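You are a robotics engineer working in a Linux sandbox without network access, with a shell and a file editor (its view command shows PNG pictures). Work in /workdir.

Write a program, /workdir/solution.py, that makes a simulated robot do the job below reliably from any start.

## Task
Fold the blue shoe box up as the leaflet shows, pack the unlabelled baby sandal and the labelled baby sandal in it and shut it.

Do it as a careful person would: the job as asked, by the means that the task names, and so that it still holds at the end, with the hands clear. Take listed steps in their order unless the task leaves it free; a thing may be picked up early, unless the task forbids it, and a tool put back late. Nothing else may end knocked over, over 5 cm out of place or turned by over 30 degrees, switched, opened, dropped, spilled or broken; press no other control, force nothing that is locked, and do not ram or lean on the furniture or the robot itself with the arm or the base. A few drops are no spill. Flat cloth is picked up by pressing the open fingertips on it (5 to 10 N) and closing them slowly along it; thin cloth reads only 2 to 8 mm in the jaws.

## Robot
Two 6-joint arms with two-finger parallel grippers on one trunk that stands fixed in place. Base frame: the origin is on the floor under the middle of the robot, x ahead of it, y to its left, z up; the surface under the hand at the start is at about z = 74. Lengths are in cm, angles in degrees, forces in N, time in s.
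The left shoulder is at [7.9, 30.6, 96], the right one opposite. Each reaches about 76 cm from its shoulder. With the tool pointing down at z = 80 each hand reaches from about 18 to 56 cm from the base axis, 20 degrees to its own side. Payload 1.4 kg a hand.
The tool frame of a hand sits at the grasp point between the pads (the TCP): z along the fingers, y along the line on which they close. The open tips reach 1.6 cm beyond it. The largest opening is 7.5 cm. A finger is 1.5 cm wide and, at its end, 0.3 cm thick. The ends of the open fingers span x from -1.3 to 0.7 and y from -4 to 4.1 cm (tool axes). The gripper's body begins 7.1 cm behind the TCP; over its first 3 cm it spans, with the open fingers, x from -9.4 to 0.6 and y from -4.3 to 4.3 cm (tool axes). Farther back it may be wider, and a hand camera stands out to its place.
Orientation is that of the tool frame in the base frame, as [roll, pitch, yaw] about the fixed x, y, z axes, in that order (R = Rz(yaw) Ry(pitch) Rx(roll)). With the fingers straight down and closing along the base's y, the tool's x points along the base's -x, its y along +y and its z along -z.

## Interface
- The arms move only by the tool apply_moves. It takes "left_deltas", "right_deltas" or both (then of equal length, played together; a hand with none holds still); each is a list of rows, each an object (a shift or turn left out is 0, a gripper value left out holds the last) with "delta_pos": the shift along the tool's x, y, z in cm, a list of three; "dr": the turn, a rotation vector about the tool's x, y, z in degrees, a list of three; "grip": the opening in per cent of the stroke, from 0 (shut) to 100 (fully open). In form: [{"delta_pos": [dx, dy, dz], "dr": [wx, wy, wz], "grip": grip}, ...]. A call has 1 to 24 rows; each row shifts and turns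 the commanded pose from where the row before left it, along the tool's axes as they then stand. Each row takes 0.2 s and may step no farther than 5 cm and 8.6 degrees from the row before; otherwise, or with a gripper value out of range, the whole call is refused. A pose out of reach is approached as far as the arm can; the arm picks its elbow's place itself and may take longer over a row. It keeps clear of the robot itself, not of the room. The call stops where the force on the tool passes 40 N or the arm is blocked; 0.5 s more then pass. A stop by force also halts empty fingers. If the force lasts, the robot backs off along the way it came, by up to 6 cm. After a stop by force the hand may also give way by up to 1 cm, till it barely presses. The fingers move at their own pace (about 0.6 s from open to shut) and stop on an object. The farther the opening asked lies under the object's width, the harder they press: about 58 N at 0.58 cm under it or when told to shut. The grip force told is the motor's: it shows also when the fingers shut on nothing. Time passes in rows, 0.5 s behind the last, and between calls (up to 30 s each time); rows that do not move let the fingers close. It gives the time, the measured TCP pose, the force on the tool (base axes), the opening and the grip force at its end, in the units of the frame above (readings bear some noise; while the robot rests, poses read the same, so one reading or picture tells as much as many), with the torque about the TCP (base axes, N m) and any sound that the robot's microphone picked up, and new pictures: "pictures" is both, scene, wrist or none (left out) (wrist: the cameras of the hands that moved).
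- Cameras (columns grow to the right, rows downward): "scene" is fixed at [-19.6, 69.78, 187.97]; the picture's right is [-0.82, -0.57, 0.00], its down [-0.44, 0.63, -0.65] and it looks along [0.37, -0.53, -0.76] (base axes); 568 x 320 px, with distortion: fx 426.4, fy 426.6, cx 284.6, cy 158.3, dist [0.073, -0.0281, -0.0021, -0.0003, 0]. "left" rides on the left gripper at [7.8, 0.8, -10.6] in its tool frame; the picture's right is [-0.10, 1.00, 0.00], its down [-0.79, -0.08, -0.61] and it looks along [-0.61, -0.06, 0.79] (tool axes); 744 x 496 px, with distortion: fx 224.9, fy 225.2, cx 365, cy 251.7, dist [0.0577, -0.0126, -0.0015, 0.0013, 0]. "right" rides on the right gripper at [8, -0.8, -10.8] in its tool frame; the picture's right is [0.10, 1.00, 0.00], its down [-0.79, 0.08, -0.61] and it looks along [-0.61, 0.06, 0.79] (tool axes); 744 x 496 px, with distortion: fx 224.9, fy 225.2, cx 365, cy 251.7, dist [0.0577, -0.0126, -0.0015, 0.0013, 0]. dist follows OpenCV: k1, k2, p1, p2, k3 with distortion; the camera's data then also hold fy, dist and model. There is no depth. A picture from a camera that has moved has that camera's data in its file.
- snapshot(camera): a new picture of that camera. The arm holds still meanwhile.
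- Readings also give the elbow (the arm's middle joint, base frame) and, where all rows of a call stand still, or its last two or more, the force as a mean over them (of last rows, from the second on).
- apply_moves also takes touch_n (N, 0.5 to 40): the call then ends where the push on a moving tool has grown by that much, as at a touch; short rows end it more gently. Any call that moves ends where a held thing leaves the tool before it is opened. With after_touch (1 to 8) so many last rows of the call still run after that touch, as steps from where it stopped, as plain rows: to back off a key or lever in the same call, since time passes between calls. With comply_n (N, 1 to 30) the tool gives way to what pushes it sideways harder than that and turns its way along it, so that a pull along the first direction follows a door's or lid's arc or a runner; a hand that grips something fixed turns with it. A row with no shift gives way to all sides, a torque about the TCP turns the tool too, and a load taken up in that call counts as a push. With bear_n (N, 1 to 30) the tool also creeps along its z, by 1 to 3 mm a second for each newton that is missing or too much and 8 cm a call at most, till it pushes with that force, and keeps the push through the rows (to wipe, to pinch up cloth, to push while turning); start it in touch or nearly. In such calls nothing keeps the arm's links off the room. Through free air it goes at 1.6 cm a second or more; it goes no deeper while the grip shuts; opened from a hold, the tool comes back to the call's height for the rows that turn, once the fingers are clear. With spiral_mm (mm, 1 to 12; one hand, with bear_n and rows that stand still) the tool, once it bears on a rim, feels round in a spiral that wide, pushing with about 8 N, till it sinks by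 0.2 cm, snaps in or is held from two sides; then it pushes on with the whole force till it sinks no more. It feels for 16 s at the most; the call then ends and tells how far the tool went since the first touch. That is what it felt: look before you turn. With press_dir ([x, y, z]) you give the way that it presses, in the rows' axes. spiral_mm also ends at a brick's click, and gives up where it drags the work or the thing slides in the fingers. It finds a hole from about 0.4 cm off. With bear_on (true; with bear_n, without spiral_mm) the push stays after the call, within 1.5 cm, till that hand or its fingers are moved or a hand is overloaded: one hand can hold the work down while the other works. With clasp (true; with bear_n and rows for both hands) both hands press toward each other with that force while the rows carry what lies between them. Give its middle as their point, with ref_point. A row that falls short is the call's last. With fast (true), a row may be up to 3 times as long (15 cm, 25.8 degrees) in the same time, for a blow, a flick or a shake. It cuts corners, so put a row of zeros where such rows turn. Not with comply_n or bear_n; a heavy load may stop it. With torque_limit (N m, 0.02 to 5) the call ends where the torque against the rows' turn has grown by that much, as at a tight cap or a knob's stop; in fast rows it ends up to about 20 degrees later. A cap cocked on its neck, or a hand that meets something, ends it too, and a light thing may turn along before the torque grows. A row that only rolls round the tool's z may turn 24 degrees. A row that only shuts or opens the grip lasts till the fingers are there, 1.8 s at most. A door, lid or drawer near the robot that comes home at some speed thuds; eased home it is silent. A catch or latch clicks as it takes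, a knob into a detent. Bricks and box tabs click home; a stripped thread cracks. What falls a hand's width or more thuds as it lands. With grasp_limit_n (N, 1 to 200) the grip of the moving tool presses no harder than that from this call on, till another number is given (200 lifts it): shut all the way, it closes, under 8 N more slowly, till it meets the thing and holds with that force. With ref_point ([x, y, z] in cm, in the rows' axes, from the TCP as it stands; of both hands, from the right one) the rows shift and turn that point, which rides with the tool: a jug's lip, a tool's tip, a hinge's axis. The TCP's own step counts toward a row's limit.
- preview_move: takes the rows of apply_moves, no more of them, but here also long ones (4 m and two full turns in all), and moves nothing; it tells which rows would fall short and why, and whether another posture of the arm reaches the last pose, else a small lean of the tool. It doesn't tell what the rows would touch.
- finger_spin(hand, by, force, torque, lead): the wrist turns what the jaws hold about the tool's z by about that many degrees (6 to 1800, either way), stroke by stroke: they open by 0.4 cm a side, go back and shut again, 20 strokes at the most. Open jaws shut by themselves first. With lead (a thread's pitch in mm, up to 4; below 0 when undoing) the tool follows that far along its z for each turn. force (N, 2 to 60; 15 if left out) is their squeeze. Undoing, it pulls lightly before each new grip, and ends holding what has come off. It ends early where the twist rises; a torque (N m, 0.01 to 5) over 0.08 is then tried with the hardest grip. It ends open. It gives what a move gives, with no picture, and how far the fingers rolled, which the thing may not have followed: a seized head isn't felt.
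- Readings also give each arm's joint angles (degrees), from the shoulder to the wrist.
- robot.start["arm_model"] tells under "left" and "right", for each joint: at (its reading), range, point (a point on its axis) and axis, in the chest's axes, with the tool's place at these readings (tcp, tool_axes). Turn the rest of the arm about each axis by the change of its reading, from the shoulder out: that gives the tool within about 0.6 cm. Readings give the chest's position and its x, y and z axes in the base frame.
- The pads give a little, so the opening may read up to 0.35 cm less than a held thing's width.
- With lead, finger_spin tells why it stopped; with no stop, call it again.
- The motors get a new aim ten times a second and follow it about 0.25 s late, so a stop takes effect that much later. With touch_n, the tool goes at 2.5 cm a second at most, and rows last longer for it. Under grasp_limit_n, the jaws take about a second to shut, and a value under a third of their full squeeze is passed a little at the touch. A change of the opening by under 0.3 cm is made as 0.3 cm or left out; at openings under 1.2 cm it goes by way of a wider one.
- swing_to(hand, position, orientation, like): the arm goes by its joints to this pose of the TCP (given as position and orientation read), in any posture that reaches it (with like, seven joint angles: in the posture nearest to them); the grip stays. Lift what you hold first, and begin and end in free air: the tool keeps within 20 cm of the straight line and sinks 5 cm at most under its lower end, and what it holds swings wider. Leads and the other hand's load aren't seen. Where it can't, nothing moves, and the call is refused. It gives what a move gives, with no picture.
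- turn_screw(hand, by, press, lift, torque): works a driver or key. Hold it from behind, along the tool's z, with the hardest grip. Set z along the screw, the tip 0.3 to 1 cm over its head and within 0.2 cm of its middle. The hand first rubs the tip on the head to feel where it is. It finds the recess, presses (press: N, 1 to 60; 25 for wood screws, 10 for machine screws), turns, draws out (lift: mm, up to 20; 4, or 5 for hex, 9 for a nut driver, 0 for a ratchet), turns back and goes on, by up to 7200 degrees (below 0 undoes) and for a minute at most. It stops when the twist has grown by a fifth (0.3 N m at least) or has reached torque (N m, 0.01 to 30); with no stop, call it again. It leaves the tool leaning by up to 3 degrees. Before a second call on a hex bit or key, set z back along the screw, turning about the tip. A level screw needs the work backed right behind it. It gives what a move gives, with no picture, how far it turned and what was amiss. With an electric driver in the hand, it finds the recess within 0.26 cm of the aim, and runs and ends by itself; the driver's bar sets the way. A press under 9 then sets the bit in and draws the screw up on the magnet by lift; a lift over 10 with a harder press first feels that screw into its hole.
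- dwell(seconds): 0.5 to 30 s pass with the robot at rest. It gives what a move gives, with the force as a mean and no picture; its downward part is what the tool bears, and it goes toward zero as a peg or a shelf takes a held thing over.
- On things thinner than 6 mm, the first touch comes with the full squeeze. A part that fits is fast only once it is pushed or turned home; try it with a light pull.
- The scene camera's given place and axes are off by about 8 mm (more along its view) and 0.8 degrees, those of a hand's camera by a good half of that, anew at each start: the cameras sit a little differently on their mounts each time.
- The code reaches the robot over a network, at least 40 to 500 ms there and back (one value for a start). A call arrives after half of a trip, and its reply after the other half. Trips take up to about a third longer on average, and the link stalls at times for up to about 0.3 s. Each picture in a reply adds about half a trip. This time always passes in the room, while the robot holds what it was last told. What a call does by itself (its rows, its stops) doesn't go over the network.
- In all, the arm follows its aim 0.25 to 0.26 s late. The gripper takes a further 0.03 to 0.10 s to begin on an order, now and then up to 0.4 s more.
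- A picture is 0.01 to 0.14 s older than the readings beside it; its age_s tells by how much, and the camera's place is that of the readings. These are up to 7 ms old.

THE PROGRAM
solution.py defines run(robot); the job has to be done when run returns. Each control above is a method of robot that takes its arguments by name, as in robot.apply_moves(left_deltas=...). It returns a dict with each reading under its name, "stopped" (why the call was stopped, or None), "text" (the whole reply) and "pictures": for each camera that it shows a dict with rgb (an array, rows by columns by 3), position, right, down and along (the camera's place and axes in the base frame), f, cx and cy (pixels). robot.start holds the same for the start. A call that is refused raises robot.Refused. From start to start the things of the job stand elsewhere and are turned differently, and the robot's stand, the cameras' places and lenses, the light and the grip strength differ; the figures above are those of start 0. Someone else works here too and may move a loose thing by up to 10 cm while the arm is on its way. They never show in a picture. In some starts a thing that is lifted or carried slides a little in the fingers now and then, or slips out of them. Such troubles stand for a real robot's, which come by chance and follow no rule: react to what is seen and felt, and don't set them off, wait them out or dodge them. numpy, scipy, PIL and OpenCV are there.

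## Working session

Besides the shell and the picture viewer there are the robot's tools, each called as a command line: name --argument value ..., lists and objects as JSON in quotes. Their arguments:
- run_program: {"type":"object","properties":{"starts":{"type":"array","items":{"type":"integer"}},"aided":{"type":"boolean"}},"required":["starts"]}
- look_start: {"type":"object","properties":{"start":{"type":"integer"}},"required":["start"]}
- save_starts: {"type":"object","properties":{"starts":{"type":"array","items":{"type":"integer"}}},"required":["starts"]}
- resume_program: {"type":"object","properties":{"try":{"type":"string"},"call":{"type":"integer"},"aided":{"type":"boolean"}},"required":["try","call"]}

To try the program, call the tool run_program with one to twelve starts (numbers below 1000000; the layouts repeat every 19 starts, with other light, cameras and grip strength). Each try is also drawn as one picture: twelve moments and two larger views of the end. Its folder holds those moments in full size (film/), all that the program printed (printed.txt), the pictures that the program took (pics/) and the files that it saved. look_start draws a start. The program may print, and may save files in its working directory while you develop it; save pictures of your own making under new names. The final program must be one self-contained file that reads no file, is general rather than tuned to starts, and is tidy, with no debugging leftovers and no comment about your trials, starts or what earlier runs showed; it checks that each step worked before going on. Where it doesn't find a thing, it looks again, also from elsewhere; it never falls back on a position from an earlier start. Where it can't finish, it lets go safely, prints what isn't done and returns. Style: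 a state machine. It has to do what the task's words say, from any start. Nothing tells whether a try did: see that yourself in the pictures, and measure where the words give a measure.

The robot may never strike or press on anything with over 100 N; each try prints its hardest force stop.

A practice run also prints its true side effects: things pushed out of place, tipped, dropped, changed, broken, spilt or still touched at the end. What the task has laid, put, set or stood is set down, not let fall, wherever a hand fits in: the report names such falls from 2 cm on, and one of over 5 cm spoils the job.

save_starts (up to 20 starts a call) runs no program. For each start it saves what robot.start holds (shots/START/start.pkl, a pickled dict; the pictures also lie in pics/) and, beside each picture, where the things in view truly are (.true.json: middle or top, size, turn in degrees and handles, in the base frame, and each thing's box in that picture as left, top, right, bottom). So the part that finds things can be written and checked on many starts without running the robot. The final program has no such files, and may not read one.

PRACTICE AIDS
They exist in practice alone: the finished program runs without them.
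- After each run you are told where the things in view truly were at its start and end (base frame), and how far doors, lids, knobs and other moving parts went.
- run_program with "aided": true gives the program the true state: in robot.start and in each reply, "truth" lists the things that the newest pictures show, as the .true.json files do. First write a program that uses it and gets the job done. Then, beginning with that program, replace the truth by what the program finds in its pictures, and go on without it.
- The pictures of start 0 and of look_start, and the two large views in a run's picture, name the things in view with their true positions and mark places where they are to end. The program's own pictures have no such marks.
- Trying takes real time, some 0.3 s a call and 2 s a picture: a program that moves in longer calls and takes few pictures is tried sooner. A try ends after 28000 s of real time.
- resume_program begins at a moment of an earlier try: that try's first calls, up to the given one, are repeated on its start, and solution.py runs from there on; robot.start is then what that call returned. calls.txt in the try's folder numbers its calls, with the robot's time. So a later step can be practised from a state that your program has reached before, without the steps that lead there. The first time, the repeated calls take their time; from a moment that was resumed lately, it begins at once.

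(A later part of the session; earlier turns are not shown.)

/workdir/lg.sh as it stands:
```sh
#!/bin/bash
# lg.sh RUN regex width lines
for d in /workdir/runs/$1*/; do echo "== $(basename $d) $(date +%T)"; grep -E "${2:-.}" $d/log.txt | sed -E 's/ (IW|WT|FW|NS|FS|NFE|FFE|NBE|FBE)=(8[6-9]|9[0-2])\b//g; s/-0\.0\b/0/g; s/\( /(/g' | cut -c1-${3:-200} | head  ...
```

```bash
cd /workdir && ./lg.sh 070 . 180 150 | tail -n +12
```

```text
## lifted 577.9 r (-1.3 -16.6 9.0) lag (0.1 0.4 0.4) w 0.0 (38.3 -13.1 -3.0 0.0) IW=8 WT=35 FW=31 FFE=81 NS=84 FS=85
## roll 48 35 579.1 r (-1.2 -14.0 10.1) lag (0.1 0.4 0.1) w 1.98 (38.3 -13.1 -3.0 0.0) IW=11 WT=42 FW=42 FFE=81 NS=84 FS=85
## roll 82 35 582.8 r (-1.2 -7.2 11.2) lag (0.2 0.2 0.2) w 7.48 (38.3 -13.1 -3.0 0.0) IW=7 WT=35 FW=82 NS=84 FS=82
## roll 87 68 586.4 r (-1.1 -4.4 9.2) lag (0 -0.2 -0.6) w 7.48 (38.3 -13.1 -3.0 0.0) IW=12 NFE=96 WT=52 FFE=97 NS=84 FS=83
## roll 87 104 589.9 r (-1.1 -4.0 6.3) lag (-0.1 -0.3 -0.8) w 6.78 (38.3 -13.1 -3.0 0.0) IW=50 NFE=97 WT=49 FFE=96 NS=84 FS=84
## roll 88 140 593.4 r (-1.1 -5.2 3.8) lag (0.1 0.1 -0.7) w 4.02 (38.3 -13.1 -3.0 0.0) IW=93 WT=43 NS=85 FS=85
CHECKPOINT rolled13 594.6 
!! STOP 596.5 stopped in row 2 (right hand): the held thing left the tool; the commanded pose is now the measured one [] lock_front:1305<front:1671
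!! KEY 596.5 stopped in row 2 (right hand) the held thing left the tool; the commanded pose is now the measured one lock_front:1305
## lock 600.4 r (-2.7 -7.9 3.4) lag (-2.6 -0.1 0.1) w 2.84 (38.3 -13.1 -3.0 0.0) IW=110 WT=42
!! STOP 602.7 stopped in row 4 (right hand): the held thing left the tool; the commanded pose is now the measured one [] lock_front:1305<front:1671
!! KEY 602.7 stopped in row 4 (right hand) the held thing left the tool; the commanded pose is now the measured one lock_front:1305
## lock 606.4 r (-3.4 -8.6 1.7) lag (0.7 0.6 -3.4) w 1.46 (38.3 -13.2 -3.0 0.0) IW=112 WT=61
## lock 608.6 r (-3.4 -8.9 1.6) lag (0.6 0.9 -3.3) w 0.74 (38.3 -13.1 -3.0 0.0) IW=116 WT=64
## lock 610.2 r (-3.3 -8.9 1.5) lag (2.5 1.0 -5.3) w 0.72 (38.3 -13.1 -3.0 0.0) IW=116 WT=64
## lock 611.9 r (-3.1 -9.0 1.4) lag (2.3 1.0 -5.2) w 1.98 (38.3 -13.1 -3.0 0.0) IW=104 WT=71
## lock 613.7 r (-4.5 -7.9 2.5) lag (-0.9 -0.1 0.5) w 3.0 (38.3 -13.1 -3.0 0.0) IW=98 WT=58
## lock 616.3 r (-4.1 -7.9 3.4) lag (-1.2 -0.1 0.1) w 3.0 (38.3 -13.1 -3.0 0.0) IW=100 WT=51
## lock 619.1 r (-4.1 -8.8 2.0) lag (1.4 0.8 -3.7) w 1.44 (38.3 -13.1 -3.0 0.0) IW=106 WT=70
## lock 621.3 r (-4.1 -8.9 1.9) lag (1.4 0.9 -3.6) w 0.72 (38.4 -13.1 -3.0 0.0) IW=109 WT=71
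## lock 622.9 r (-4.0 -8.9 1.9) lag (3.2 1.0 -5.7) w 0.72 (38.4 -13.1 -3.0 0.0) IW=109 WT=71
!! KEY 624.6 heard click, click lock_front:1305
## lock 624.6 r (-3.6 -9.0 1.5) lag (2.8 1.1 -5.3) w 2.0 (38.4 -13.1 -3.0 0.0) IW=96 WT=84
## lock 626.4 r (-5.6 -8.2 3.0) lag (0.2 0.2 0.0) w 3.0 (38.4 -13.1 -3.0 0.0) IW=93
look 5 r 630.4 238/12 e0.5  FW=66 IW=54 | dA IW=-39 NFE=-5 WT=-85 FW=-24 FFE=-10 NBE=5 box (38.4 -12.5 -2.1) err (0 0.6 0.9)
## TROUBLE FRONT: the front wall does not stay up 630.4 (38.4 -13.1 -3.0 0.0) IW=93
   at require:23 < front:1674 < work:1800
CHECKPOINT front14 643.5 lost
look 6 r 646.6 306/42 e0.8  1.07(38.0 -8.0 0.0) 1.03(38.0 -8.0 -6.0) | dA IW=-39 NFE=-7 WT=-72 FFE=-11 FS=4 NBE=11 box (37.9 -11.7 0.6) err (0.8 0.6 1.6)
look 7 r 652.5 221/63 e0.6  FW=59 WT=9 IW=101 | dA IW=7 NFE=-5 WT=-77 FW=-31 FFE=-10 NBE=19 box (37.6 -10.6 0.1) err (0.5 1.7 1.1)
look 8 l 657.5 266/34 e0.7   | dA IW=7 NFE=-5 WT=-77 FW=-31 FFE=-10 NBE=19 box (37.3 -12.0 0.4) err (0.2 0.3 1.4)
## held 661.8 l (-1.1 4.7 -0.1) lag (-5.8 8.4 -7.1) w 0.0 (37.1 -12.3 -1.0 0.0) IW=93 NBE=73
look 9 r 663.1 229/16 e0.5  FW=65 IW=56 | dA IW=-38 NFE=-5 WT=-85 FW=-24 FFE=-10 NBE=19 box (37.1 -12.0 -0.2) err (0.0 0.3 0.8)
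## lifted 670.1 r (-1.3 -13.7 9.8) lag (0.1 0.1 0.1) w 0.0 (37.1 -12.3 -1.0 0.0) IW=93 NBE=73
## roll 60 35 672.5 r (-1.2 -9.6 10.5) lag (0.1 0 0.2) w 4.0 (37.1 -12.3 -1.0 0.0) IW=93 NBE=73
## roll 87 43 676.0 r (-1.1 -4.6 10.2) lag (0.1 0.1 -0.1) w 7.5 (37.1 -12.3 -1.0 0.0) IW=93 NBE=73
## roll 87 80 679.5 r (-1.0 -4.3 7.8) lag (-0.1 0.0 -0.2) w 7.5 (37.1 -12.3 -1.0 0.0) IW=93 NBE=73
## roll 87 116 683.0 r (-1.2 -4.4 4.8) lag (0.0 0.0 -0.2) w 5.8 (37.1 -12.3 -1.0 0.0) IW=93 NBE=73
## roll 89 152 686.6 r (-1.1 -5.8 2.5) lag (0.2 0.1 -0.1) w 3.2 (37.1 -12.3 -1.0 0.0) IW=94 NBE=73
CHECKPOINT rolled15 686.6 
## lock 688.9 r (-5.4 -8.0 3.6) lag (0.0 -0.1 -0.1) w 2.9 (37.1 -12.3 -1.0 0.0) IW=94 NBE=73
## lock 691.6 r (-5.0 -8.4 2.3) lag (2.4 0.4 -3.9) w 1.48 (37.1 -12.3 -1.0 0.0) IW=94 NBE=73
## lock 693.8 r (-5.0 -8.7 2.3) lag (2.3 0.7 -3.8) w 0.74 (37.1 -12.3 -1.0 0.0) IW=93 NBE=73
## lock 695.4 r (-4.9 -8.7 2.2) lag (4.2 0.8 -5.8) w 0.74 (37.1 -12.3 -1.0 0.0) IW=93 NBE=73
## lock 697.2 r (-4.7 -8.9 2.0) lag (4.0 1.0 -5.7) w 2.0 (37.1 -12.3 -1.0 0.0) NBE=73
## lock 699.0 r (-5.9 -8.4 3.0) lag (0.5 0.4 0.0) w 3.0 (37.1 -12.3 -1.0 0.0) NBE=73
## lock 701.6 r (-5.4 -8.0 3.5) lag (0 0 0) w 3.0 (37.1 -12.3 -1.0 0.0) NBE=73
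## lock 704.4 r (-5.0 -8.4 2.2) lag (2.3 0.4 -3.8) w 1.52 (37.1 -12.3 -1.0 0.0) NBE=73
## lock 706.3 r (-5.0 -8.7 2.2) lag (2.3 0.7 -3.8) w 0.76 (37.1 -12.3 -1.0 0.0) NBE=73
## lock 707.9 r (-4.9 -8.8 2.1) lag (4.2 0.8 -5.8) w 0.74 (37.1 -12.3 -1.0 0.0) NBE=73
## lock 709.7 r (-4.7 -9.1 2.0) lag (4.1 1.2 -5.6) w 2.02 (37.1 -12.3 -1.0 0.0) NBE=73
## lock 711.5 r (-5.5 -8.4 3.0) lag (0.2 0.3 0.0) w 3.02 (37.1 -12.3 -1.0 0.0) NBE=73
## lock 714.0 r (-5.3 -8.1 3.5) lag (-0.1 0.0 0.0) w 3.02 (37.1 -12.3 -1.0 0.0) NBE=73
## lock 716.8 r (-4.9 -8.3 2.2) lag (2.2 0.4 -3.8) w 1.52 (37.2 -12.3 -1.0 0.0) NBE=73
## lock 718.6 r (-4.9 -8.7 2.2) lag (2.2 0.7 -3.8) w 0.74 (37.2 -12.3 -1.0 0.0) NBE=73
## lock 720.1 r (-4.8 -8.8 2.1) lag (4.1 0.8 -5.8) w 0.74 (37.2 -12.3 -1.0 0.0) NBE=73
## lock 721.9 r (-4.7 -9.1 2.0) lag (4.0 1.2 -5.6) w 2.0 (37.2 -12.3 -1.0 0.0) NBE=73
## lock 723.7 r (-5.5 -8.3 2.9) lag (0.1 0.3 0.1) w 3.0 (37.2 -12.3 -1.0 0.0) NBE=73
look 10 r 728.0 228/13 e0.5  FW=66 IW=52 | dA IW=-36 NFE=-5 WT=-89 FW=-24 FFE=-10 NBE=19 box (37.1 -11.9 0.2) err (-0.1 0.4 1.2)
## TROUBLE FRONT: the front wall does not stay up 728.0 (37.2 -12.3 -1.0 0.0) NBE=73
   at require:23 < front:1674 < work:1800
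HALT 728.0 NBE=73
```

```bash
cd /workdir && wc -l s/*.py && cat s/h_job.py
```

```text
  168 s/a_math.py
  173 s/b_arms.py
  176 s/c_model.py
  253 s/d_fit.py
   54 s/e_sandal.py
  231 s/f_hands.py
  342 s/g_fold.py
  417 s/h_job.py
  120 s/z_dev.py
 1934 total


# ---------------------------------------------------------------- handling the sandals

SLOTS = (3.9, -3.0)  # where the sandals lie across the box, along its y
GRIP_HEIGHT, SHIFT, CARRY = 1.8, 5, 10.5  # fingertip heights: to take, to lay aside, to pack


def card_rims(place):
    """The outline of the flat blank at this place, on the table."""
    rims = np.vstack([panel.rim[::2] for panel in PANELS.values()])
    return (rims @ rot_z(place[2]).T)[:, :2] + place[:2]


def gap(a, b):
    return np.linalg.norm(a[:, None, :2] - b[:, :2], axis=2).min()


class Handling(Folding):
    """Finds, lifts and sets down the sandals."""

    def scout(self, hand):
        """Views of this hand's side of the table, and the sandals that they show there."""
        views, found = [], []
        for x, y in ((40, 42), (54, 40), (38, 54)):
            p = vec(x, y * SIDE[hand], self.level(21))
            self.arms.travel(hand, *upright(hand, p, 0, 8), height=self.level(14), grip=7.5, rest=2)
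            views.append(self.view(hand))
            found += [sandal for sandal in see_sandals(views[-1], self.level(0))
                      if sandal.p[1] * SIDE[hand] > 12 and sandal.area < 160
                      and max(abs(self.box.local(sandal.p))) > 9]
            if found and len(views) > 1:
                break
        return views, sorted(found, key=lambda sandal: abs(sandal.area - 82))

    def hand_heading(self, hand, sandal):
        """The heading along a sandal that needs the least roll of the wrist."""
        return outward(hand, sandal.p) + wrap(sandal.heading - outward(hand, sandal.p), 180)

    def above(self, hand, sandal, height):
        return upright(hand, sandal.p + UP * height, self.hand_heading(hand, sandal))

    def lift(self, hand, sandal, height):
        """Looks at a sandal till it lies under the hand, takes it and raises it."""
        arms = self.arms
        for _ in range(4):
            arms.travel(hand, *self.above(hand, sandal, 12.5), height=self.level(12), grip=7.5, rest=2)
            seen = see_sandals(self.view(hand), self.level(0))
            require(seen, 'a sandal is not where it was')
            before, sandal = sandal, min(seen, key=lambda s: np.linalg.norm(s.p - sandal.p))
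            self.note('sandal %s %.0f a%.0f' % (sandal.p.round(1), sandal.heading, sandal.area), hand, sandals=True)
            if (np.linalg.norm(sandal.p - before.p) < 2
                    and abs(wrap(sandal.heading - before.heading, 180)) < 20):
                break
        p, R = self.above(hand, sandal, GRIP_HEIGHT)
        p = p + UP * max(4 * abs(R[2, 1]) - 1, 0)
        arms.travel(hand, *backed(hand, p, R, 8)[0])
        arms.follow(hand, backed(hand, p, R, 6, 4.5, 3, 1.5, 0.5, 0), rest=2)
        self.note('around', hand, sandals=True)
        require(arms.at(hand)[2] < p[2] + 1.8, 'the fingers landed on a sandal')
        arms.jaws(hand, 0, grasp_limit_n=25)
        self.taken = hand, p, R
        arms.follow(hand, raised(hand, p, R, *sweep(1, height - GRIP_HEIGHT, 2.5)))
        self.note('lifted', hand, sandals=True)
        require(arms.width[hand] > 2, 'the jaws missed a sandal')

    def set_down(self, hand, p, R):
        """Lowers the sandal till it rests, and lets go."""
        arms = self.arms
        stops = raised(hand, p, R, *sweep(max(arms.at(hand)[2] - p[2], 2), 2, 2), 1, 0.4, 0)
        arms.follow(hand, stops + [(p, R, -2 * UP)], rest=2)
        self.note('down', hand, sandals=True)
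        if arms.at(hand)[2] > p[2] + 3.2:
            arms.follow(hand, stops[::-1])
            raise Trouble('a sandal meets something on its way down')
        arms.jaws(hand, 6.4, grasp_limit_n=200)
        self.taken = None
        arms.follow(hand, backed(hand, p, R, 1, 3, 6, 9, 11), rest=2)

    def in_the_way(self, sandal, margin=0):
        """Whether a sandal lies where the blank will slide or the hands will fold."""
        start = self.box.place
        path = np.vstack([card_rims(start + (WORK_PLACE - start) * part) for part in (0, 0.3, 0.7)])
        work = np.vstack([card_rims(WORK_PLACE), card_rims(WORK_PLACE - (0, 8, 0))[:, :2][
            abs(card_rims(WORK_PLACE)[:, 0] - WORK_PLACE[0]) < 8.5]])
        return gap(sandal.spine(), path) < 3 + margin or gap(sandal.spine(), work) < 6.5 + margin

    def free_spot(self, hand, views):
        """A place for a sandal on bare table, out of the way and within easy reach."""
        footprint = np.mgrid[-8:9:2, -6:7:2, 0:1].reshape(3, -1).T
        spots = [Sandal(vec(x, y * SIDE[hand], self.level(0)), heading, 0)
                 for x in range(36, 65, 2) for y in range(26, 60, 2) for heading in (0, 90)]
        spots.sort(key=lambda spot: np.linalg.norm(spot.p - shoulder(hand)) + spot.heading / 20)
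        bare = [cv2.dilate((view.table | view.green).astype(np.uint8), np.ones((9, 9)))
                for view in views]
        for spot in spots:
            points = spot.p + footprint @ rot_z(spot.heading).T
            seen = np.max([view.at(mask, points[None]) for view, mask in zip(views, bare)], 0)
            if seen.mean() > 0.97 and not self.in_the_way(spot, 1):
                return spot
        raise Trouble('there is no room to lay a sandal aside')

    def lay_aside(self, hand):
        """Moves the sandal on this side out of the way, if it is in it."""
        for _ in range(4):
            views, sandals = self.scout(hand)
            self.note('scouted %s' % [(s.p.round(1), round(s.heading)) for s in sandals], hand, sandals=True)
            if not sandals or not self.in_the_way(sandals[0]):
                self.go_home(hand)
                return
            spot = self.free_spot(hand, views)
            self.lift(hand, sandals[0], SHIFT)
            self.arms.line(hand, *self.above(hand, spot, SHIFT))
            self.set_down(hand, *self.above(hand, spot, GRIP_HEIGHT))
        raise Trouble('a sandal stays in the way')

    def contents(self):
        """Looks into the box: which slots are filled, and a sandal in it that lies amiss."""
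        self.hover('right', 0, 0, 15, 90)
        view = self.look('right')
        green = cv2.morphologyEx(view.green.astype(np.uint8), cv2.MORPH_CLOSE, np.ones((9, 9)))
        shares = [view.at(green, np.array([[self.box.at(x, y + dy, 3.5) for x in range(-4, 5)
                                            for dy in (0, np.sign(y))]])).mean() for y in SLOTS]
        inside = [sandal for sandal in see_sandals(view, self.level(0))
                  if max(abs(self.box.local(sandal.p))) < 9]
        amiss = [sandal for sandal in inside if sandal.area < 105
                 and (abs(self.box.local(sandal.p)[1]) < 1.6
                      or abs(wrap(sandal.heading - self.box.yaw, 180)) > 25)]
        self.note('contents %s %s' % (np.round(shares, 2).tolist(), [(self.box.local(s.p).round(1), round(s.heading - self.box.yaw), round(s.area)) for s in inside]), 'right', sandals=True)
        return [share > 0.55 for share in shares], amiss

    def stow(self, hand, sandal, slot):
        """Carries a sandal past the raised lid and sets it down in the box."""
        arms, box = self.arms, self.box
        self.lift(hand, sandal, CARRY)
        if hand == 'left':
            for y in (33, 3):
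                arms.line(hand, *upright(hand, vec(35, y, self.level(CARRY)), -90))
        arms.line(hand, *upright(hand, box.at(0, slot, CARRY), box.yaw), rest=2)
        self.look(hand)
        require(arms.width[hand] > 2, 'a sandal slipped out of the jaws')
        self.set_down(hand, *upright(hand, box.at(0, slot, GRIP_HEIGHT + CARD), box.yaw))
        self.go_home(hand)


# ---------------------------------------------------------------- the state machine

class State(Enum):
    """Each state is worked by the method of Job that bears its name."""
    SEARCH = 'finding the blank'
    CALIBRATE = 'calibrating the arms'
    LAY_OUT = 'laying the blank out'
    FAR_SIDE = 'folding the far side up'
    NEAR_SIDE = 'folding the near side up'
    EARS = 'turning the ears in'
    FRONT = 'folding and locking the front wall'
    BACK = 'folding the back wall up'
    WINGS = 'folding the wings of the lid'
    FLAP = 'folding the flap of the lid'
    PACK = 'packing the sandals'
    SHUT = 'shutting the lid'
    DONE = 'done'


class Job(Handling):
    """The states; each checks its result and gives the state that follows."""

    def search(self):
        for hand in SIDE:
            self.arms.swing(hand, HOME[hand], DOWN)
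        self.locate(range(-180, 180, 6))
        if abs(self.box.yaw) > 90:
            x, y, yaw = self.box.place
            self.arms.mirror()
            self.calibration = Calibration(self.arms)
            self.box.put((x, -y, wrap(180 - yaw)))
        return State.CALIBRATE

    def calibrate(self):
        self.survey()
        return State.LAY_OUT

    def lay_out(self):
        for hand in SIDE:
            self.lay_aside(hand)
        self.overview()
        self.go_home('right')
        self.place_blank((0.8, 1.3, 2.2))
        self.survey()
        return State.FAR_SIDE

    def loosen_far_side(self):
        """Holds the far side down and pries the rest of the blank up."""
        self.hold(FAR_HOLD)
        self.look_at(NEAR_PRY)
        self.pry(NEAR_PRY, 30, (19, 33))
        self.release()

    def loosen_near_side(self):
        """Holds the near side down, clear of the table's edge, and lifts the far side."""
        standing = self.box.angles['far side']
        self.take(FAR_SIDE, {})
        self.drag(FAR_SIDE, INLAND_PLACE)
        self.hold(NEAR_HOLD)
        self.box.put(INLAND_PLACE)
        self.bend(FAR_SIDE, [{'near side': a, 'far side': standing - a * 0.66}
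                             for a in sweep(0, 46, 4)], flat='near side')
        self.lift_hold()
        self.arms.line('left', self.box.at(-12, 24, 9), self.arms.axes('left'))
        self.go_home('left')
        self.drag(FAR_SIDE, WORK_PLACE)
        self.leave(FAR_SIDE)
        self.go_home('right')

    def fold_side(self, name, loosen):
        hold, stroke = RAISING[name]
        self.place_blank()
        if self.box.angles[name] < 5:
            loosen()
            self.box.angles[name] = 10
            self.save('ajar_' + name.split()[0])
        self.hold(hold)
        for attempt in range(4):
            self.look_at(stroke, scan(name, range(0, 121, 15)))
            angle = self.box.angles[name]
            if angle > 80:
                self.box.angles.update({ear: -8 for ear in PANELS if PANELS[ear].parent == name})
                self.release()
                return
            require(angle >= 5 or not attempt, 'the %s lies flat again' % name)
            self.crease(stroke, max(angle, 9))
        raise Trouble('the %s does not stay up' % name)

    def far_side(self):
        self.fold_side('far side', self.loosen_far_side)
        return State.NEAR_SIDE

    def near_side(self):
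        self.fold_side('near side', self.loosen_near_side)
        return State.EARS

    def ears(self):
        self.place_blank()
        self.hold(EAR_HOLD, 14)
        for _ in range(3):
            for pinch in EARS:
                name, side = pinch.panel, PANELS[pinch.panel].parent
                if self.box.angles[name] < 68:
                    turns = sweep(max(self.box.angles[name], 15), 147, 6)
                    leans = np.interp(turns, (15, 50), (88 + pinch.way % 90, 88))
                    self.swing_by(pinch, [{name: a, side: b} for a, b in zip(turns, leans)],
                                  back=abs(turns - 90).argmin())
            self.overview(*(scan(pinch.panel, (-10, 15, 40, 65, 85, 105)) for pinch in EARS))
            if all(self.box.angles[pinch.panel] >= 68 for pinch in EARS):
                self.release()
                return State.FRONT
        raise Trouble('an ear does not stay in')

    def front(self):
        arms, box = self.arms, self.box
        self.place_blank()
        self.look_at_front()
        self.hold(FRONT_HOLD)
        if self.look_at_front() < 0.9:
            self.pry(FRONT_PRY, 37, (16, 26))
            require(self.look_at_front() > 0.7, 'the inner wall lies flat again')
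            self.save('ajar_front')
        if box.angles['front wall'] < 80:
            arms.clicks = 0
            self.roll_front()
            self.save('rolled')
            for _ in range(3):
                if arms.clicks < 2:
                    self.lock_front()
            self.withdraw('right')
            self.look_at_front()
        require(box.angles['front wall'] >= 80, 'the front wall does not stay up')
        box.angles.update({name: 90 for name in HINGES if 'front' in name or 'side' in name
                           or name in ('wall top', 'inner wall')})
        self.release()
        return State.BACK

    def back(self):
        """Tips the tray so that the flap can be taken, and swings the back wall up by it."""
        arms, box = self.arms, self.box
        self.turn_tray(39.5, -12.5, -6, 20)
        poses = [self.grasp(FLAP, {'base': 0, 'back wall': a, 'lid': a / 12, 'flap': -a / 12})
                 for a in sweep(24, 90, 6)]
        arms.travel('left', *backed('left', *poses[0], 8)[0], height=self.level(14), grip=7.5)
        arms.follow('left', backed('left', *poses[0], 6, 4, 2, 0, -1), rest=1)
        self.turn_tray(39.5, -12.5, -6)
        self.pinch(FLAP, poses[0])
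        arms.follow('left', poses)
        box.angles['back wall'] = 25
        arms.wait(10)
        self.note('back up', 'left')
        arms.follow('left', poses[1:][::-1])
        self.withdraw('left')
        self.look_at_lid(scan('back wall', range(2, 60, 6)))
        require(box.angles['back wall'] > 15, 'the back wall lies flat again')
        return State.WINGS

    def wings(self):
        for _ in range(3):
            self.arms.travel('left', BEHIND_LID, DOWN)
            self.turn_tray(41.5, -17, 22, 20)
            for pinch in WINGS:
                if self.box.angles[pinch.panel] < 78:
                    turns = sweep(max(self.box.angles[pinch.panel], 0), 147, 6)
                    self.swing_by(pinch, [{pinch.panel: a} for a in turns],
                                  back=abs(turns - 87).argmin(), clear=10)
                    self.arms.travel('left', BEHIND_LID, DOWN)
            self.turn_tray(39.5, -12.5, -20)
            self.look_at_lid(*(scan(pinch.panel, range(0, 106, 15)) for pinch in WINGS))
            if all(self.box.angles[pinch.panel] >= 78 for pinch in WINGS):
                return State.FLAP
        raise Trouble('a wing does not stay up')

    def flap(self):
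        self.turn_tray(39.5, -12.5, -20)
        start = max(self.box.angles['flap'], 0)
        states = [{'flap': start, 'back wall': a} for a in sweep(self.box.angles['back wall'], 50, 6)]
        states += [{'flap': a, 'back wall': 50 - a / 7} for a in sweep(start, 120, 6)]
        self.arms.travel('left', BEHIND_LID, DOWN)
        self.swing_by(FLAP, states, back=-9, seconds=3)
        self.box.angles['back wall'] = states[0]['back wall']
        self.look_at_lid(scan('flap', range(0, 106, 15)))
        require(self.box.angles['flap'] > 50, 'the flap does not stay folded')
        self.go_home('left')
        self.turn_tray(*PACK_PLACE)
        self.leave_front()
        return State.PACK

    def pack(self):
        hands = sorted(SIDE, key=self.arms.real)
        for _ in range(6):
            filled, amiss = self.contents()
            if all(filled) and not amiss:
                return State.SHUT
            if amiss:
                self.stow('right', amiss[0], SLOTS[0])
                continue
            self.go_home('right')
            for hand in hands[::-1] if any(filled) else hands:
                sandals = self.scout(hand)[1]
                if sandals:
                    self.stow(hand, sandals[0], SLOTS[filled.index(False)])
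                    break
                self.go_home(hand)
            else:
                raise Trouble('a sandal is nowhere to be seen')
        raise Trouble('the sandals do not lie in the box')

    def shut(self):
        arms, box = self.arms, self.box
        self.look_at_lid(scan('back wall', range(14, 91, 6)))
        self.go_home('left')
        self.hover('right', 0, -10, 14, 90, 10, grip=4)
        self.look('right')
        fence, heel = box.axes @ facing(90, 45), TIP + vec(-0.7, 0, 0)
        arms.follow('right', [(box.at(0, y, z), fence) for y, z in ((-13, 11), (-11.5, 4), (-9.3, 3.5))],
                    heel)
        self.lower_lid()
        self.tuck_flap(fence, heel)
        self.press_lid(4)
        box.angles.update({name: 90 for name in HINGES if name != 'base'})
        self.go_home('left')
        self.hover('right', -6, -8, 17, 50, 10)
        self.look('right', scan('lid', range(30, 91, 10)))
        self.go_home('right')
        require(box.angles['lid'] > 86, 'the lid does not stay shut')
        return State.DONE

    def let_go(self):
        """Sets down what is carried and takes the hands clear, the one that holds the box last."""
        holder = 'left' if self.held else 'right'
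        failures = Trouble, self.arms.robot.Refused
        if self.taken and self.arms.width[self.taken[0]] > 2:
            hand, p, R = self.taken
            with suppress(*failures):
                self.arms.travel(hand, *backed(hand, p, R, 9)[0], height=self.clearance())
                self.set_down(hand, p, R)
        for hand in (OTHER[holder], holder):
            with suppress(*failures):
                if hand == 'right' and self.tray is not None:
                    self.turn_tray(*self.tray[:3])
            with suppress(*failures):
                self.withdraw(hand)
            with suppress(*failures):
                self.go_home(hand)
                self.arms.swing(hand, HOME[hand], DOWN)
        self.held = self.tray = self.taken = None
        self.box.angles['base'] = 0

    def work(self, state):
        """Goes from state to state; one that fails is begun anew after a fresh look."""
        failures, lost = Counter(), False
        while state is not State.DONE:
            try:
                self.save(state, lost)
                if lost and state is not State.SEARCH:
                    self.locate(range(-72, 73, 6))
                state, lost = getattr(self, state.name.lower())(), False
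            except (Trouble, self.arms.robot.Refused) as trouble:
                print('%s: %s' % (state.value, trouble))
                self.note('TROUBLE %s: %s' % (state.name, trouble))
                self.let_go()
                failures[state], lost = failures[state] + 1, True
                if failures[state] > 6:
                    left = list(State)[list(State).index(state):-1]
                    print('Not done: ' + ', '.join(step.value for step in left))
                    return
        print('The sandals are packed and the box is shut.')


def run(robot):
    Job(robot).work(State.SEARCH)
```

```bash
cd /workdir && cat s/g_fold.py
```

```text
# ---------------------------------------------------------------- folding card

class Folding(Workplace):
    """The ways in which the hands hold, slide and fold the card."""

    def hold(self, hold, force=22):
        self.hover('left', hold.x, hold.y, 9, *hold[2:], grip=0)
        self.look('left')
        p = self.box.at(hold.x, hold.y, CARD)
        self.held = p, self.pose('left', p, *hold[2:])
        self.arms.follow('left', landing(*self.held, force), rest=2)
        self.note('held', 'left')
        require(np.linalg.norm(self.arms.at('left') - p) < 2.5, 'the fingers missed the card')

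    def lift_hold(self):
        p, R = self.held
        self.arms.follow('left', [(p, R, -4 * UP)] + raised('left', p, R, 0, 2, 5))
        self.held = None

    def release(self):
        """Takes the free hand away, then the one that holds."""
        self.go_home('right')
        self.lift_hold()
        self.go_home('left')

    def slide(self, goal):
        """Drags the blank to a place with the fingertips of both hands."""
        arms, box, start = self.arms, self.box, self.box.place
        spots = {'left': vec(-2, 22, CARD), 'right': vec(-2, -13.5, CARD)}

        def stop(hand, part, force=None):
            x, y, yaw = start + (goal - start) * part
            p = vec(x, y, box.origin[2]) + rot_z(yaw) @ spots[hand]
            return p, within_reach(hand, p, facing(-85 * SIDE[hand], 5), margin=14), force

        for hand in reversed(SIDE):
            p, R, _ = stop(hand, 0)
            arms.travel(hand, p + 3 * UP, R, height=self.clearance(), grip=0)
        ways = {hand: stop(hand, 1)[0] - stop(hand, 0)[0] for hand in SIDE}
        pulls = {hand: 3 * way / max(np.linalg.norm(way), 1) for hand, way in ways.items()}
        parts = sweep(0, 1, 1.2 / max(*map(np.linalg.norm, ways.values()), 1))
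        plan = [(0, 0, 0), (0, 3, 0), (0, 5, 0), (0, 5, 0)] + [(part, 5, 1) for part in parts]
        arms.play({hand: [arms.order(hand, TIP, *stop(hand, part, pull * pulls[hand] - press * UP))
                          for part, press, pull in plan] for hand in SIDE}, rest=2)
        lifts = {hand: (arms.at(hand), arms.axes(hand)) for hand in SIDE}
        arms.play({hand: [arms.order(hand, TIP, p, R, -3 * UP)]
                   + [arms.order(hand, TIP, p + z * UP, R) for z in (0, 1.5, 4, 8, 11)]
                   for hand, (p, R) in lifts.items()})
        near, far = lifts['right'][0], lifts['left'][0]
        box.yaw = bearing(far - near) - 90
        box.origin[:2] = (near - box.axes @ spots['right'])[:2]
        self.go_home('left')

    def place_blank(self, tolerance=(1.8, 2.5, 4.5)):
        """Brings the blank to where it is folded, unless it lies there."""
        for _ in range(6):
            if np.all(abs(self.box.place - WORK_PLACE) < tolerance):
                return
            if self.box.angles['far side'] > 60:
                self.take(FAR_SIDE, {})
                self.drag(FAR_SIDE, WORK_PLACE)
                self.leave(FAR_SIDE)
            else:
                self.slide(WORK_PLACE + 0.2 * (WORK_PLACE - self.box.place))
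            try:
                self.overview()
                self.go_home('right')
            except Trouble:
                self.locate(range(-60, 61, 6))
        raise Trouble('the blank does not slide to where it can be folded')

    def arc(self, stroke):
        """The point on the hinge, the way from it at any angle, and the tool axes at any lean."""
        box, out = self.box, self.box.axes @ stroke.out
        return (box.at(*stroke.hinge, CARD), lambda angle: vec(*cos_sin(angle)) @ [out, UP],
                lambda lean: box.axes @ stroke.axes(lean))

    def look_at(self, stroke, *scans):
        hinge, way, leaning = self.arc(stroke)
        above = hinge + way(0) * (stroke.length - 2) + 11 * UP
        self.arms.travel('right', above, within_reach('right', above, leaning(0)),
                         height=self.level(9), grip=7.5, rest=2)
        self.look('right', *scans)

    def touch_down(self, stroke, R, opening):
        """Sets the finger on the table beside the edge; gives its depth and the force to bear."""
        arms, hand, pad = self.arms, 'right', stroke.pad(opening)
        hinge, way, _ = self.arc(stroke)
        start = hinge + way(0) * (stroke.length + 1.4)
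        arms.travel(hand, start + 6 * UP, R, pad, grip=opening)
        arms.follow(hand, landing(start, R, 6), pad, rest=2)
        sunk = (start - arms.at(hand, pad))[2]
        return UP * min(sunk, 0.9), UP * (-3.5 if sunk < 0.9 else 0)

    def pry(self, stroke, top, leans):
        """Carries an edge up on the shut fingers by friction and back, which leaves a crease ajar.

        The fingers lean over the card, from the first lean to the second, to keep their bite.
        """
        arms, hand, pad, length = self.arms, 'right', stroke.pad(0), stroke.length
        hinge, way, leaning = self.arc(stroke)
        depth, bear = self.touch_down(stroke, leaning(leans[0]), 0)
        to_hold = self.held[0] - hinge - way(0) * length
        aside = way(0) - to_hold / (to_hold @ way(0))

        def stop(angle, force, gap=0, bear=0):
            return (hinge - depth + way(angle) * (length + gap),
                    leaning(np.interp(angle, (0, top), leans)), bear + (aside - way(angle)) * force)

        arms.follow(hand, [stop(0, force, gap, bear) for gap, force in
                           ((1, 0), (0.4, 1.5), (0, 3), (0, 4.5), (0, 6))], pad, rest=2)
        self.note('pushed %.2f' % depth[2], hand, pad)
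        for angles in ((0, 1, 2, 4, 6, 9, 12), sweep(15, top, 3)):
            arms.follow(hand, [stop(a, 6) for a in angles], pad)
            self.note('pried', hand, pad)
            if np.linalg.norm(arms.at(hand, pad) + depth - hinge) < length - 2.5:
                break
        else:
            arms.wait(8)
            angles = sweep(top - 3, 3, 4)
            arms.follow(hand, [stop(a, 3 + 3 * a / top) for a in angles], pad)
        arms.follow(hand, [stop(angles[-1], 1), stop(angles[-1], 0, 2), stop(angles[-1], 0, 3)], pad)
        arms.line(hand, arms.at(hand) + 7 * UP, leaning(0))

    def crease(self, stroke, first):
        """Gets behind a panel that is ajar and folds it far over, so that it stays upright."""
        arms, hand, length, pad = self.arms, 'right', stroke.length, stroke.pad(3)
        hinge, way, leaning = self.arc(stroke)
        R, middle = leaning(-5), max(first - 15, 60)

        def behind(angle):
            return hinge + way(angle) * (length - 2.2)

        if first < 60:
            depth, _ = self.touch_down(stroke, R, 7.5)

            def under(angle):
                return hinge - depth + way(angle) * length - UP * min(2.2, angle / 22 + 0.6)

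            arms.follow(hand, [(under(9) + way(0) * 1.2, R), (under(first) + way(0) * 0.5, R)]
                        + [(under(a), R, -way(0) * np.interp(a, (9, 18, 40, 70), (3, 6.5, 6.5, 3.5)))
                           for a in sweep(first, middle - 5, 5)], stroke.pad(7.5))
        else:
            arms.travel(hand, behind(middle) + way(0) * 3, R, pad, height=self.level(10), grip=3)
        self.note('half', hand, stroke.pad(7.5))
        arms.follow(hand, [(behind(a), R, way(a + 90) * 3.5) for a in sweep(middle, 140, 9)]
                    + [(behind(143), R, -way(0) * push * 0.4 - UP * push) for push in (6, 9, 12.5)],
                    pad, grip=3)
        arms.wait(10)
        self.note('creased', hand, pad)
        arms.follow(hand, [(behind(140), R, -UP * 5)]
                    + [(behind(a), R) for a in (135, 120, 105, 90, 72)]
                    + [(behind(72) + UP * z, R) for z in (2, 5)], pad)

    def grasp(self, pinch, angles, flat=None):
        """Place and axes of the tool on the pinched panel at these hinge angles."""
        p, R = self.box.on_panel(pinch.panel, pinch.x, pinch.y, angles, flat)
        return p, R @ pinch.axes

    def pinch(self, pinch, pose):
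        self.arms.follow(pinch.hand, [pose], grip=0, rest=4)
        self.note('pinched', pinch.hand)
        require(0.07 < self.arms.width[pinch.hand] < 0.9, 'the jaws missed the ' + pinch.panel)

    def take(self, pinch, state, clear=8):
        """Looks at a panel from this far off and pinches it, in the tool axes of a state."""
        arms, hand = self.arms, pinch.hand
        arms.travel(hand, *backed(hand, *self.grasp(pinch, state), clear)[0],
                    height=self.level(10), grip=pinch.opening, rest=2)
        self.look(hand)
        pose = self.grasp(pinch, state)
        arms.follow(hand, backed(hand, self.grasp(pinch, {})[0], pose[1], *sweep(clear - 2, 0, 2)),
                    rest=1)
        self.pinch(pinch, pose)

    def bend(self, pinch, states, back=0, seconds=10, flat=None):
        """Takes the hinges through the states by a pinched panel, and back to one of them."""
        poses = [self.grasp(pinch, state, flat) for state in states]
        self.arms.follow(pinch.hand, poses)
        self.arms.wait(seconds)
        self.note('bent', pinch.hand)
        self.arms.follow(pinch.hand, poses[back:][::-1])
        self.box.angles.update(states[back])

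    def drag(self, pinch, goal):
        """Slides the blank to a place by a pinched panel."""
        start, stops = self.box.place, []
        for part in sweep(0, 1, 0.15):
            self.box.put(start + (goal - start) * part)
            stops.append(self.grasp(pinch, {}))
        self.arms.follow(pinch.hand, stops, rest=2)

    def leave(self, pinch, clear=8):
        stops = backed(pinch.hand, *self.grasp(pinch, {}), 0, 0, 0, *sweep(2, clear - 1, 3))
        self.arms.follow(pinch.hand, stops, grip=4)

    def swing_by(self, pinch, states, back, clear=8, seconds=10):
        self.take(pinch, states[0], clear)
        self.bend(pinch, states, back, seconds)
        self.leave(pinch, clear)

    def look_at_front(self):
        """Sees how the front is folded; gives the height of the inner wall's edge."""
        self.hover('right', -1, -20, 13, 0, 8)
        self.look('right', FRONT_STATES)
        return self.box.on_panel('inner wall', 0, -22.8)[0][2] - self.level(0)

    def roll_front(self):
        """Folds the inner wall over the ears, one finger inside and one outside the front wall."""
        arms, box = self.arms, self.box

        def stop(y, finger, front, over, lean, ahead, up):
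            over = max(over, box.angles['wall top'] + box.angles['inner wall'])
            state = {'front wall': front, 'wall top': over * 0.7, 'inner wall': over * 0.3}
            p, R = box.on_panel('inner wall', -1, y, state)
            axes = box.axes @ facing(0, 0, lean)
            return p - R[:, 2] * 0.15 - axes @ finger, axes, box.axes @ vec(0, ahead, up)

        wedge = vec(0, 0.7, -1.3)
        R = box.axes @ facing(0, 0, 38)
        p = box.at(-1, -23.6, 0.1)
        arms.travel('right', p + 6 * UP, R, height=self.level(9), grip=0)
        arms.follow('right', [(p + z * UP, R) for z in (4, 2.4, 1.4, 0.7, 0.3, 0, 0)]
                    + [stop(-22.8, wedge, *row) for row in (
                        (0, 12, 38, 1.5, 0), (3, 19, 38, 2, 1), (7, 26, 38, 2.2, 1.5),
                        (12, 32, 38, 2.4, 1.6), (18, 35, 36, 2.4, 1.2), (26, 35, 33, 2.2, 0.7),
                        (35, 35, 30, 2.2, 0.3))], rest=1)
        self.note('lifted', 'right')
        for opening, *row in (
                (2, 48, 35, 24, 2, 0), (4, 60, 35, 20, 2, -0.3), (6, 72, 35, 16, 2, -0.5),
                (7.5, 82, 35, 14, 2.2, -0.8), (7.5, 87, 43, 14, 3, -2), (7.5, 87, 55, 14, 2.5, -3.5),
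                (7.5, 87, 68, 14, 2, -4), (7.5, 87, 80, 14, 1.8, -4.2), (7.5, 87, 92, 14, 1.5, -4.5),
                (6.8, 87, 104, 13, 1.5, -4.5), (5.8, 87, 116, 10, 1.5, -4.5), (5, 88, 128, 6, 1.5, -4),
                (4.2, 88, 140, 2, 1.5, -3.5), (3.2, 89, 152, 0, 1.5, -3)):
            arms.follow('right', [stop(-20.7, vec(0, opening / 2, 0), *row)], grip=opening, rest=1)
            self.note('roll %d %d' % tuple(row[:2]), 'right', TIP + vec(0, opening / 2, 0), every=3)

    def lock_front(self):
        """Pinches the inner wall while the palm presses on its top."""
        arms, box = self.arms, self.box
        for opening, limit, *rows in (
                (3, 200, (-1, 3, 0, 1), (-5.5, 3.5, -20, 0)),
                (1.5, 200, (-5.5, 3.5, -20, 0), (-5.5, 3.5, -20, 0), (-5.5, 2.7, -20, 0),
                 (-5.5, 2, -20, 2), (-5.5, 1.7, -20, 8), (-5.5, 1.7, -20, 14)),
                (0, 40, (-5.5, 1.7, -20, 14)), (0, 6, (-5.5, 1.7, -20, 24)),
                (2, 200, (-5.5, 1.7, -20, 24)),
                (3, 200, (-5.5, 1.7, -20, 10), (-5.5, 3, -20, 0))):
            arms.follow('right', [(box.at(x, -8.75, z), box.axes @ facing(0, tilt),
                                   box.axes @ vec(0, 1.5, -press)) for x, z, tilt, press in rows],
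                        grip=opening, grasp_limit_n=limit, rest=3)
            self.note('lock', 'right')

    def on_front(self):
        p, R = self.grasp(FRONT, {'front wall': 90})
        return p + R[:, 1] * 0.3, R

    def take_front(self):
        """Grips the tray by its front wall."""
        arms = self.arms
        if self.tray is None:
            arms.travel('right', *backed('right', *self.on_front(), 8)[0], height=self.level(11),
                        grip=5, rest=2)
            self.look('right')
            arms.follow('right', backed('right', *self.on_front(), 6, 4, 2, 0), rest=1)
            arms.jaws('right', 0)
            require(0.4 < arms.width['right'] < 1.3, 'the jaws missed the front wall')
            self.tray = np.r_[self.box.place, 0]

    def turn_tray(self, x, y, yaw, tip=0):
        """Slides the tray to a place by its front wall, tips it forward and bears on it."""
        self.take_front()
        box, start, goal, stops = self.box, self.tray, vec(x, y, yaw, tip), []
        for part in sweep(0, 1, 1 / max(*abs(goal - start) / vec(2, 2, 4, 4), 1)):
            *box.origin[:2], box.yaw, box.angles['base'] = start + (goal - start) * part
            stops.append(self.on_front())
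        self.tray = goal
        self.arms.follow('right', stops + [(*stops[-1], -UP * push) for push in (2, 5, 8)], rest=1)
        self.note('turned', 'right')
        require(self.arms.width['right'] > 0.4, 'the front wall slipped out of the jaws')

    def leave_front(self):
        self.box.put(self.tray[:3])
        self.box.angles['base'], self.tray = 0, None
        self.arms.follow('right', [self.on_front()])
        self.withdraw('right')

    def look_at_lid(self, *scans):
        self.hover('left', -13, 21, max(self.box.top() + 4, 19), 0, 10)
        self.look('left', *scans)

    def on_lid(self, back, lid, along, push, pull=0):
        """A stop for the left fingers on the lid's outer face, or behind its end while it is low."""
        box, angles = self.box, {'back wall': back, 'lid': lid}
        R = box.axes @ facing(0, 0, -25)
        p, axes = box.on_panel('lid', -4, 15.72 + along, angles)
        p = p - axes[:, 2] * 0.3
        if back + lid < 81:
            p = box.on_panel('lid', -4, 32.98, angles)[0] + R @ vec(0, 1.2, 3)
        return p, within_reach('left', p, R), axes[:, 2] * push - box.axes[:, 1] * pull

    def lower_lid(self):
        """Swings the back wall up and the lid over, till the flap hangs before the front wall."""
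        arms, box = self.arms, self.box
        back, lid = box.angles['back wall'], box.angles['lid']
        p, R, _ = self.on_lid(back, lid, 14.3, 0)
        starts = [p + box.axes @ vec(0, y, z) for y, z in ((4, 9), (3, 4), (2, 0))]
        starts = [(start, within_reach('left', start, R)) for start in starts]
        arms.travel('left', *starts[0], height=self.clearance(), grip=0)
        arms.follow('left', starts + [self.on_lid(a, lid, 14.3, 0.7) for a in sweep(back, 90, 6)]
                    + [self.on_lid(90, a, np.interp(a, (lid, lid + 30), (14.3, 11)), 1)
                       for a in sweep(lid, 60, 6)], rest=1)
        self.note('lowered', 'left')

    def tuck_flap(self, fence, heel):
        """The right fingers push the flap in behind the front wall while the left lower the lid."""
        arms, box = self.arms, self.box

        def on_flap(lid, flap, push):
            p, R = box.on_panel('flap', 0, 36.4, {'back wall': 90, 'lid': lid, 'flap': flap})
            return p - R[:, 2] * 0.1, fence, R[:, 2] * push

        arms.follow('right', [(box.at(0, y, z), fence) for y, z in
                              ((-12, 4), (-14, 9), (-15, 15), (-13, 18))] + [on_flap(56, 52, 0)], heel)
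        rows = ((58, 65, 1), (59, 75, 2), (60, 84, 2.5), (62, 93, 3), (64, 101, 3), (66, 107, 3),
                (68, 109, 3), (70, 110, 3), (72, 109, 3), (74, 108, 3), (76, 107, 3), (76, 107, 3))
        arms.play({'left': [arms.order('left', TIP, *self.on_lid(90, lid, 11, 1 + push / 2, push / 2))
                            for lid, _, push in rows],
                   'right': [arms.order('right', heel, *on_flap(*row)) for row in rows]}, rest=2)
        self.note('tucked', 'right', heel)
        arms.play({'left': [arms.order('left', TIP, *self.on_lid(90, 78, 11, 2))] * 2,
                   'right': [arms.order('right', heel, *on_flap(76, 95, 0)),
                             arms.order('right', heel, box.at(0, -13, 11), fence)]})

    def press_lid(self, force):
        """Presses the lid down with the left fingers and lifts them off."""
        self.arms.follow('left', [self.on_lid(90, lid, 11, push) for lid, push in
                                  ((80, 2.5), (83, 3), (86, 3), (88, 3), (89, force))], rest=3)
        self.arms.wait(5)
        self.note('pressed', 'left')
        self.arms.follow('left', backed('left', *self.on_lid(90, 90, 11, 0)[:2], 0, 2, 6, 12))
```

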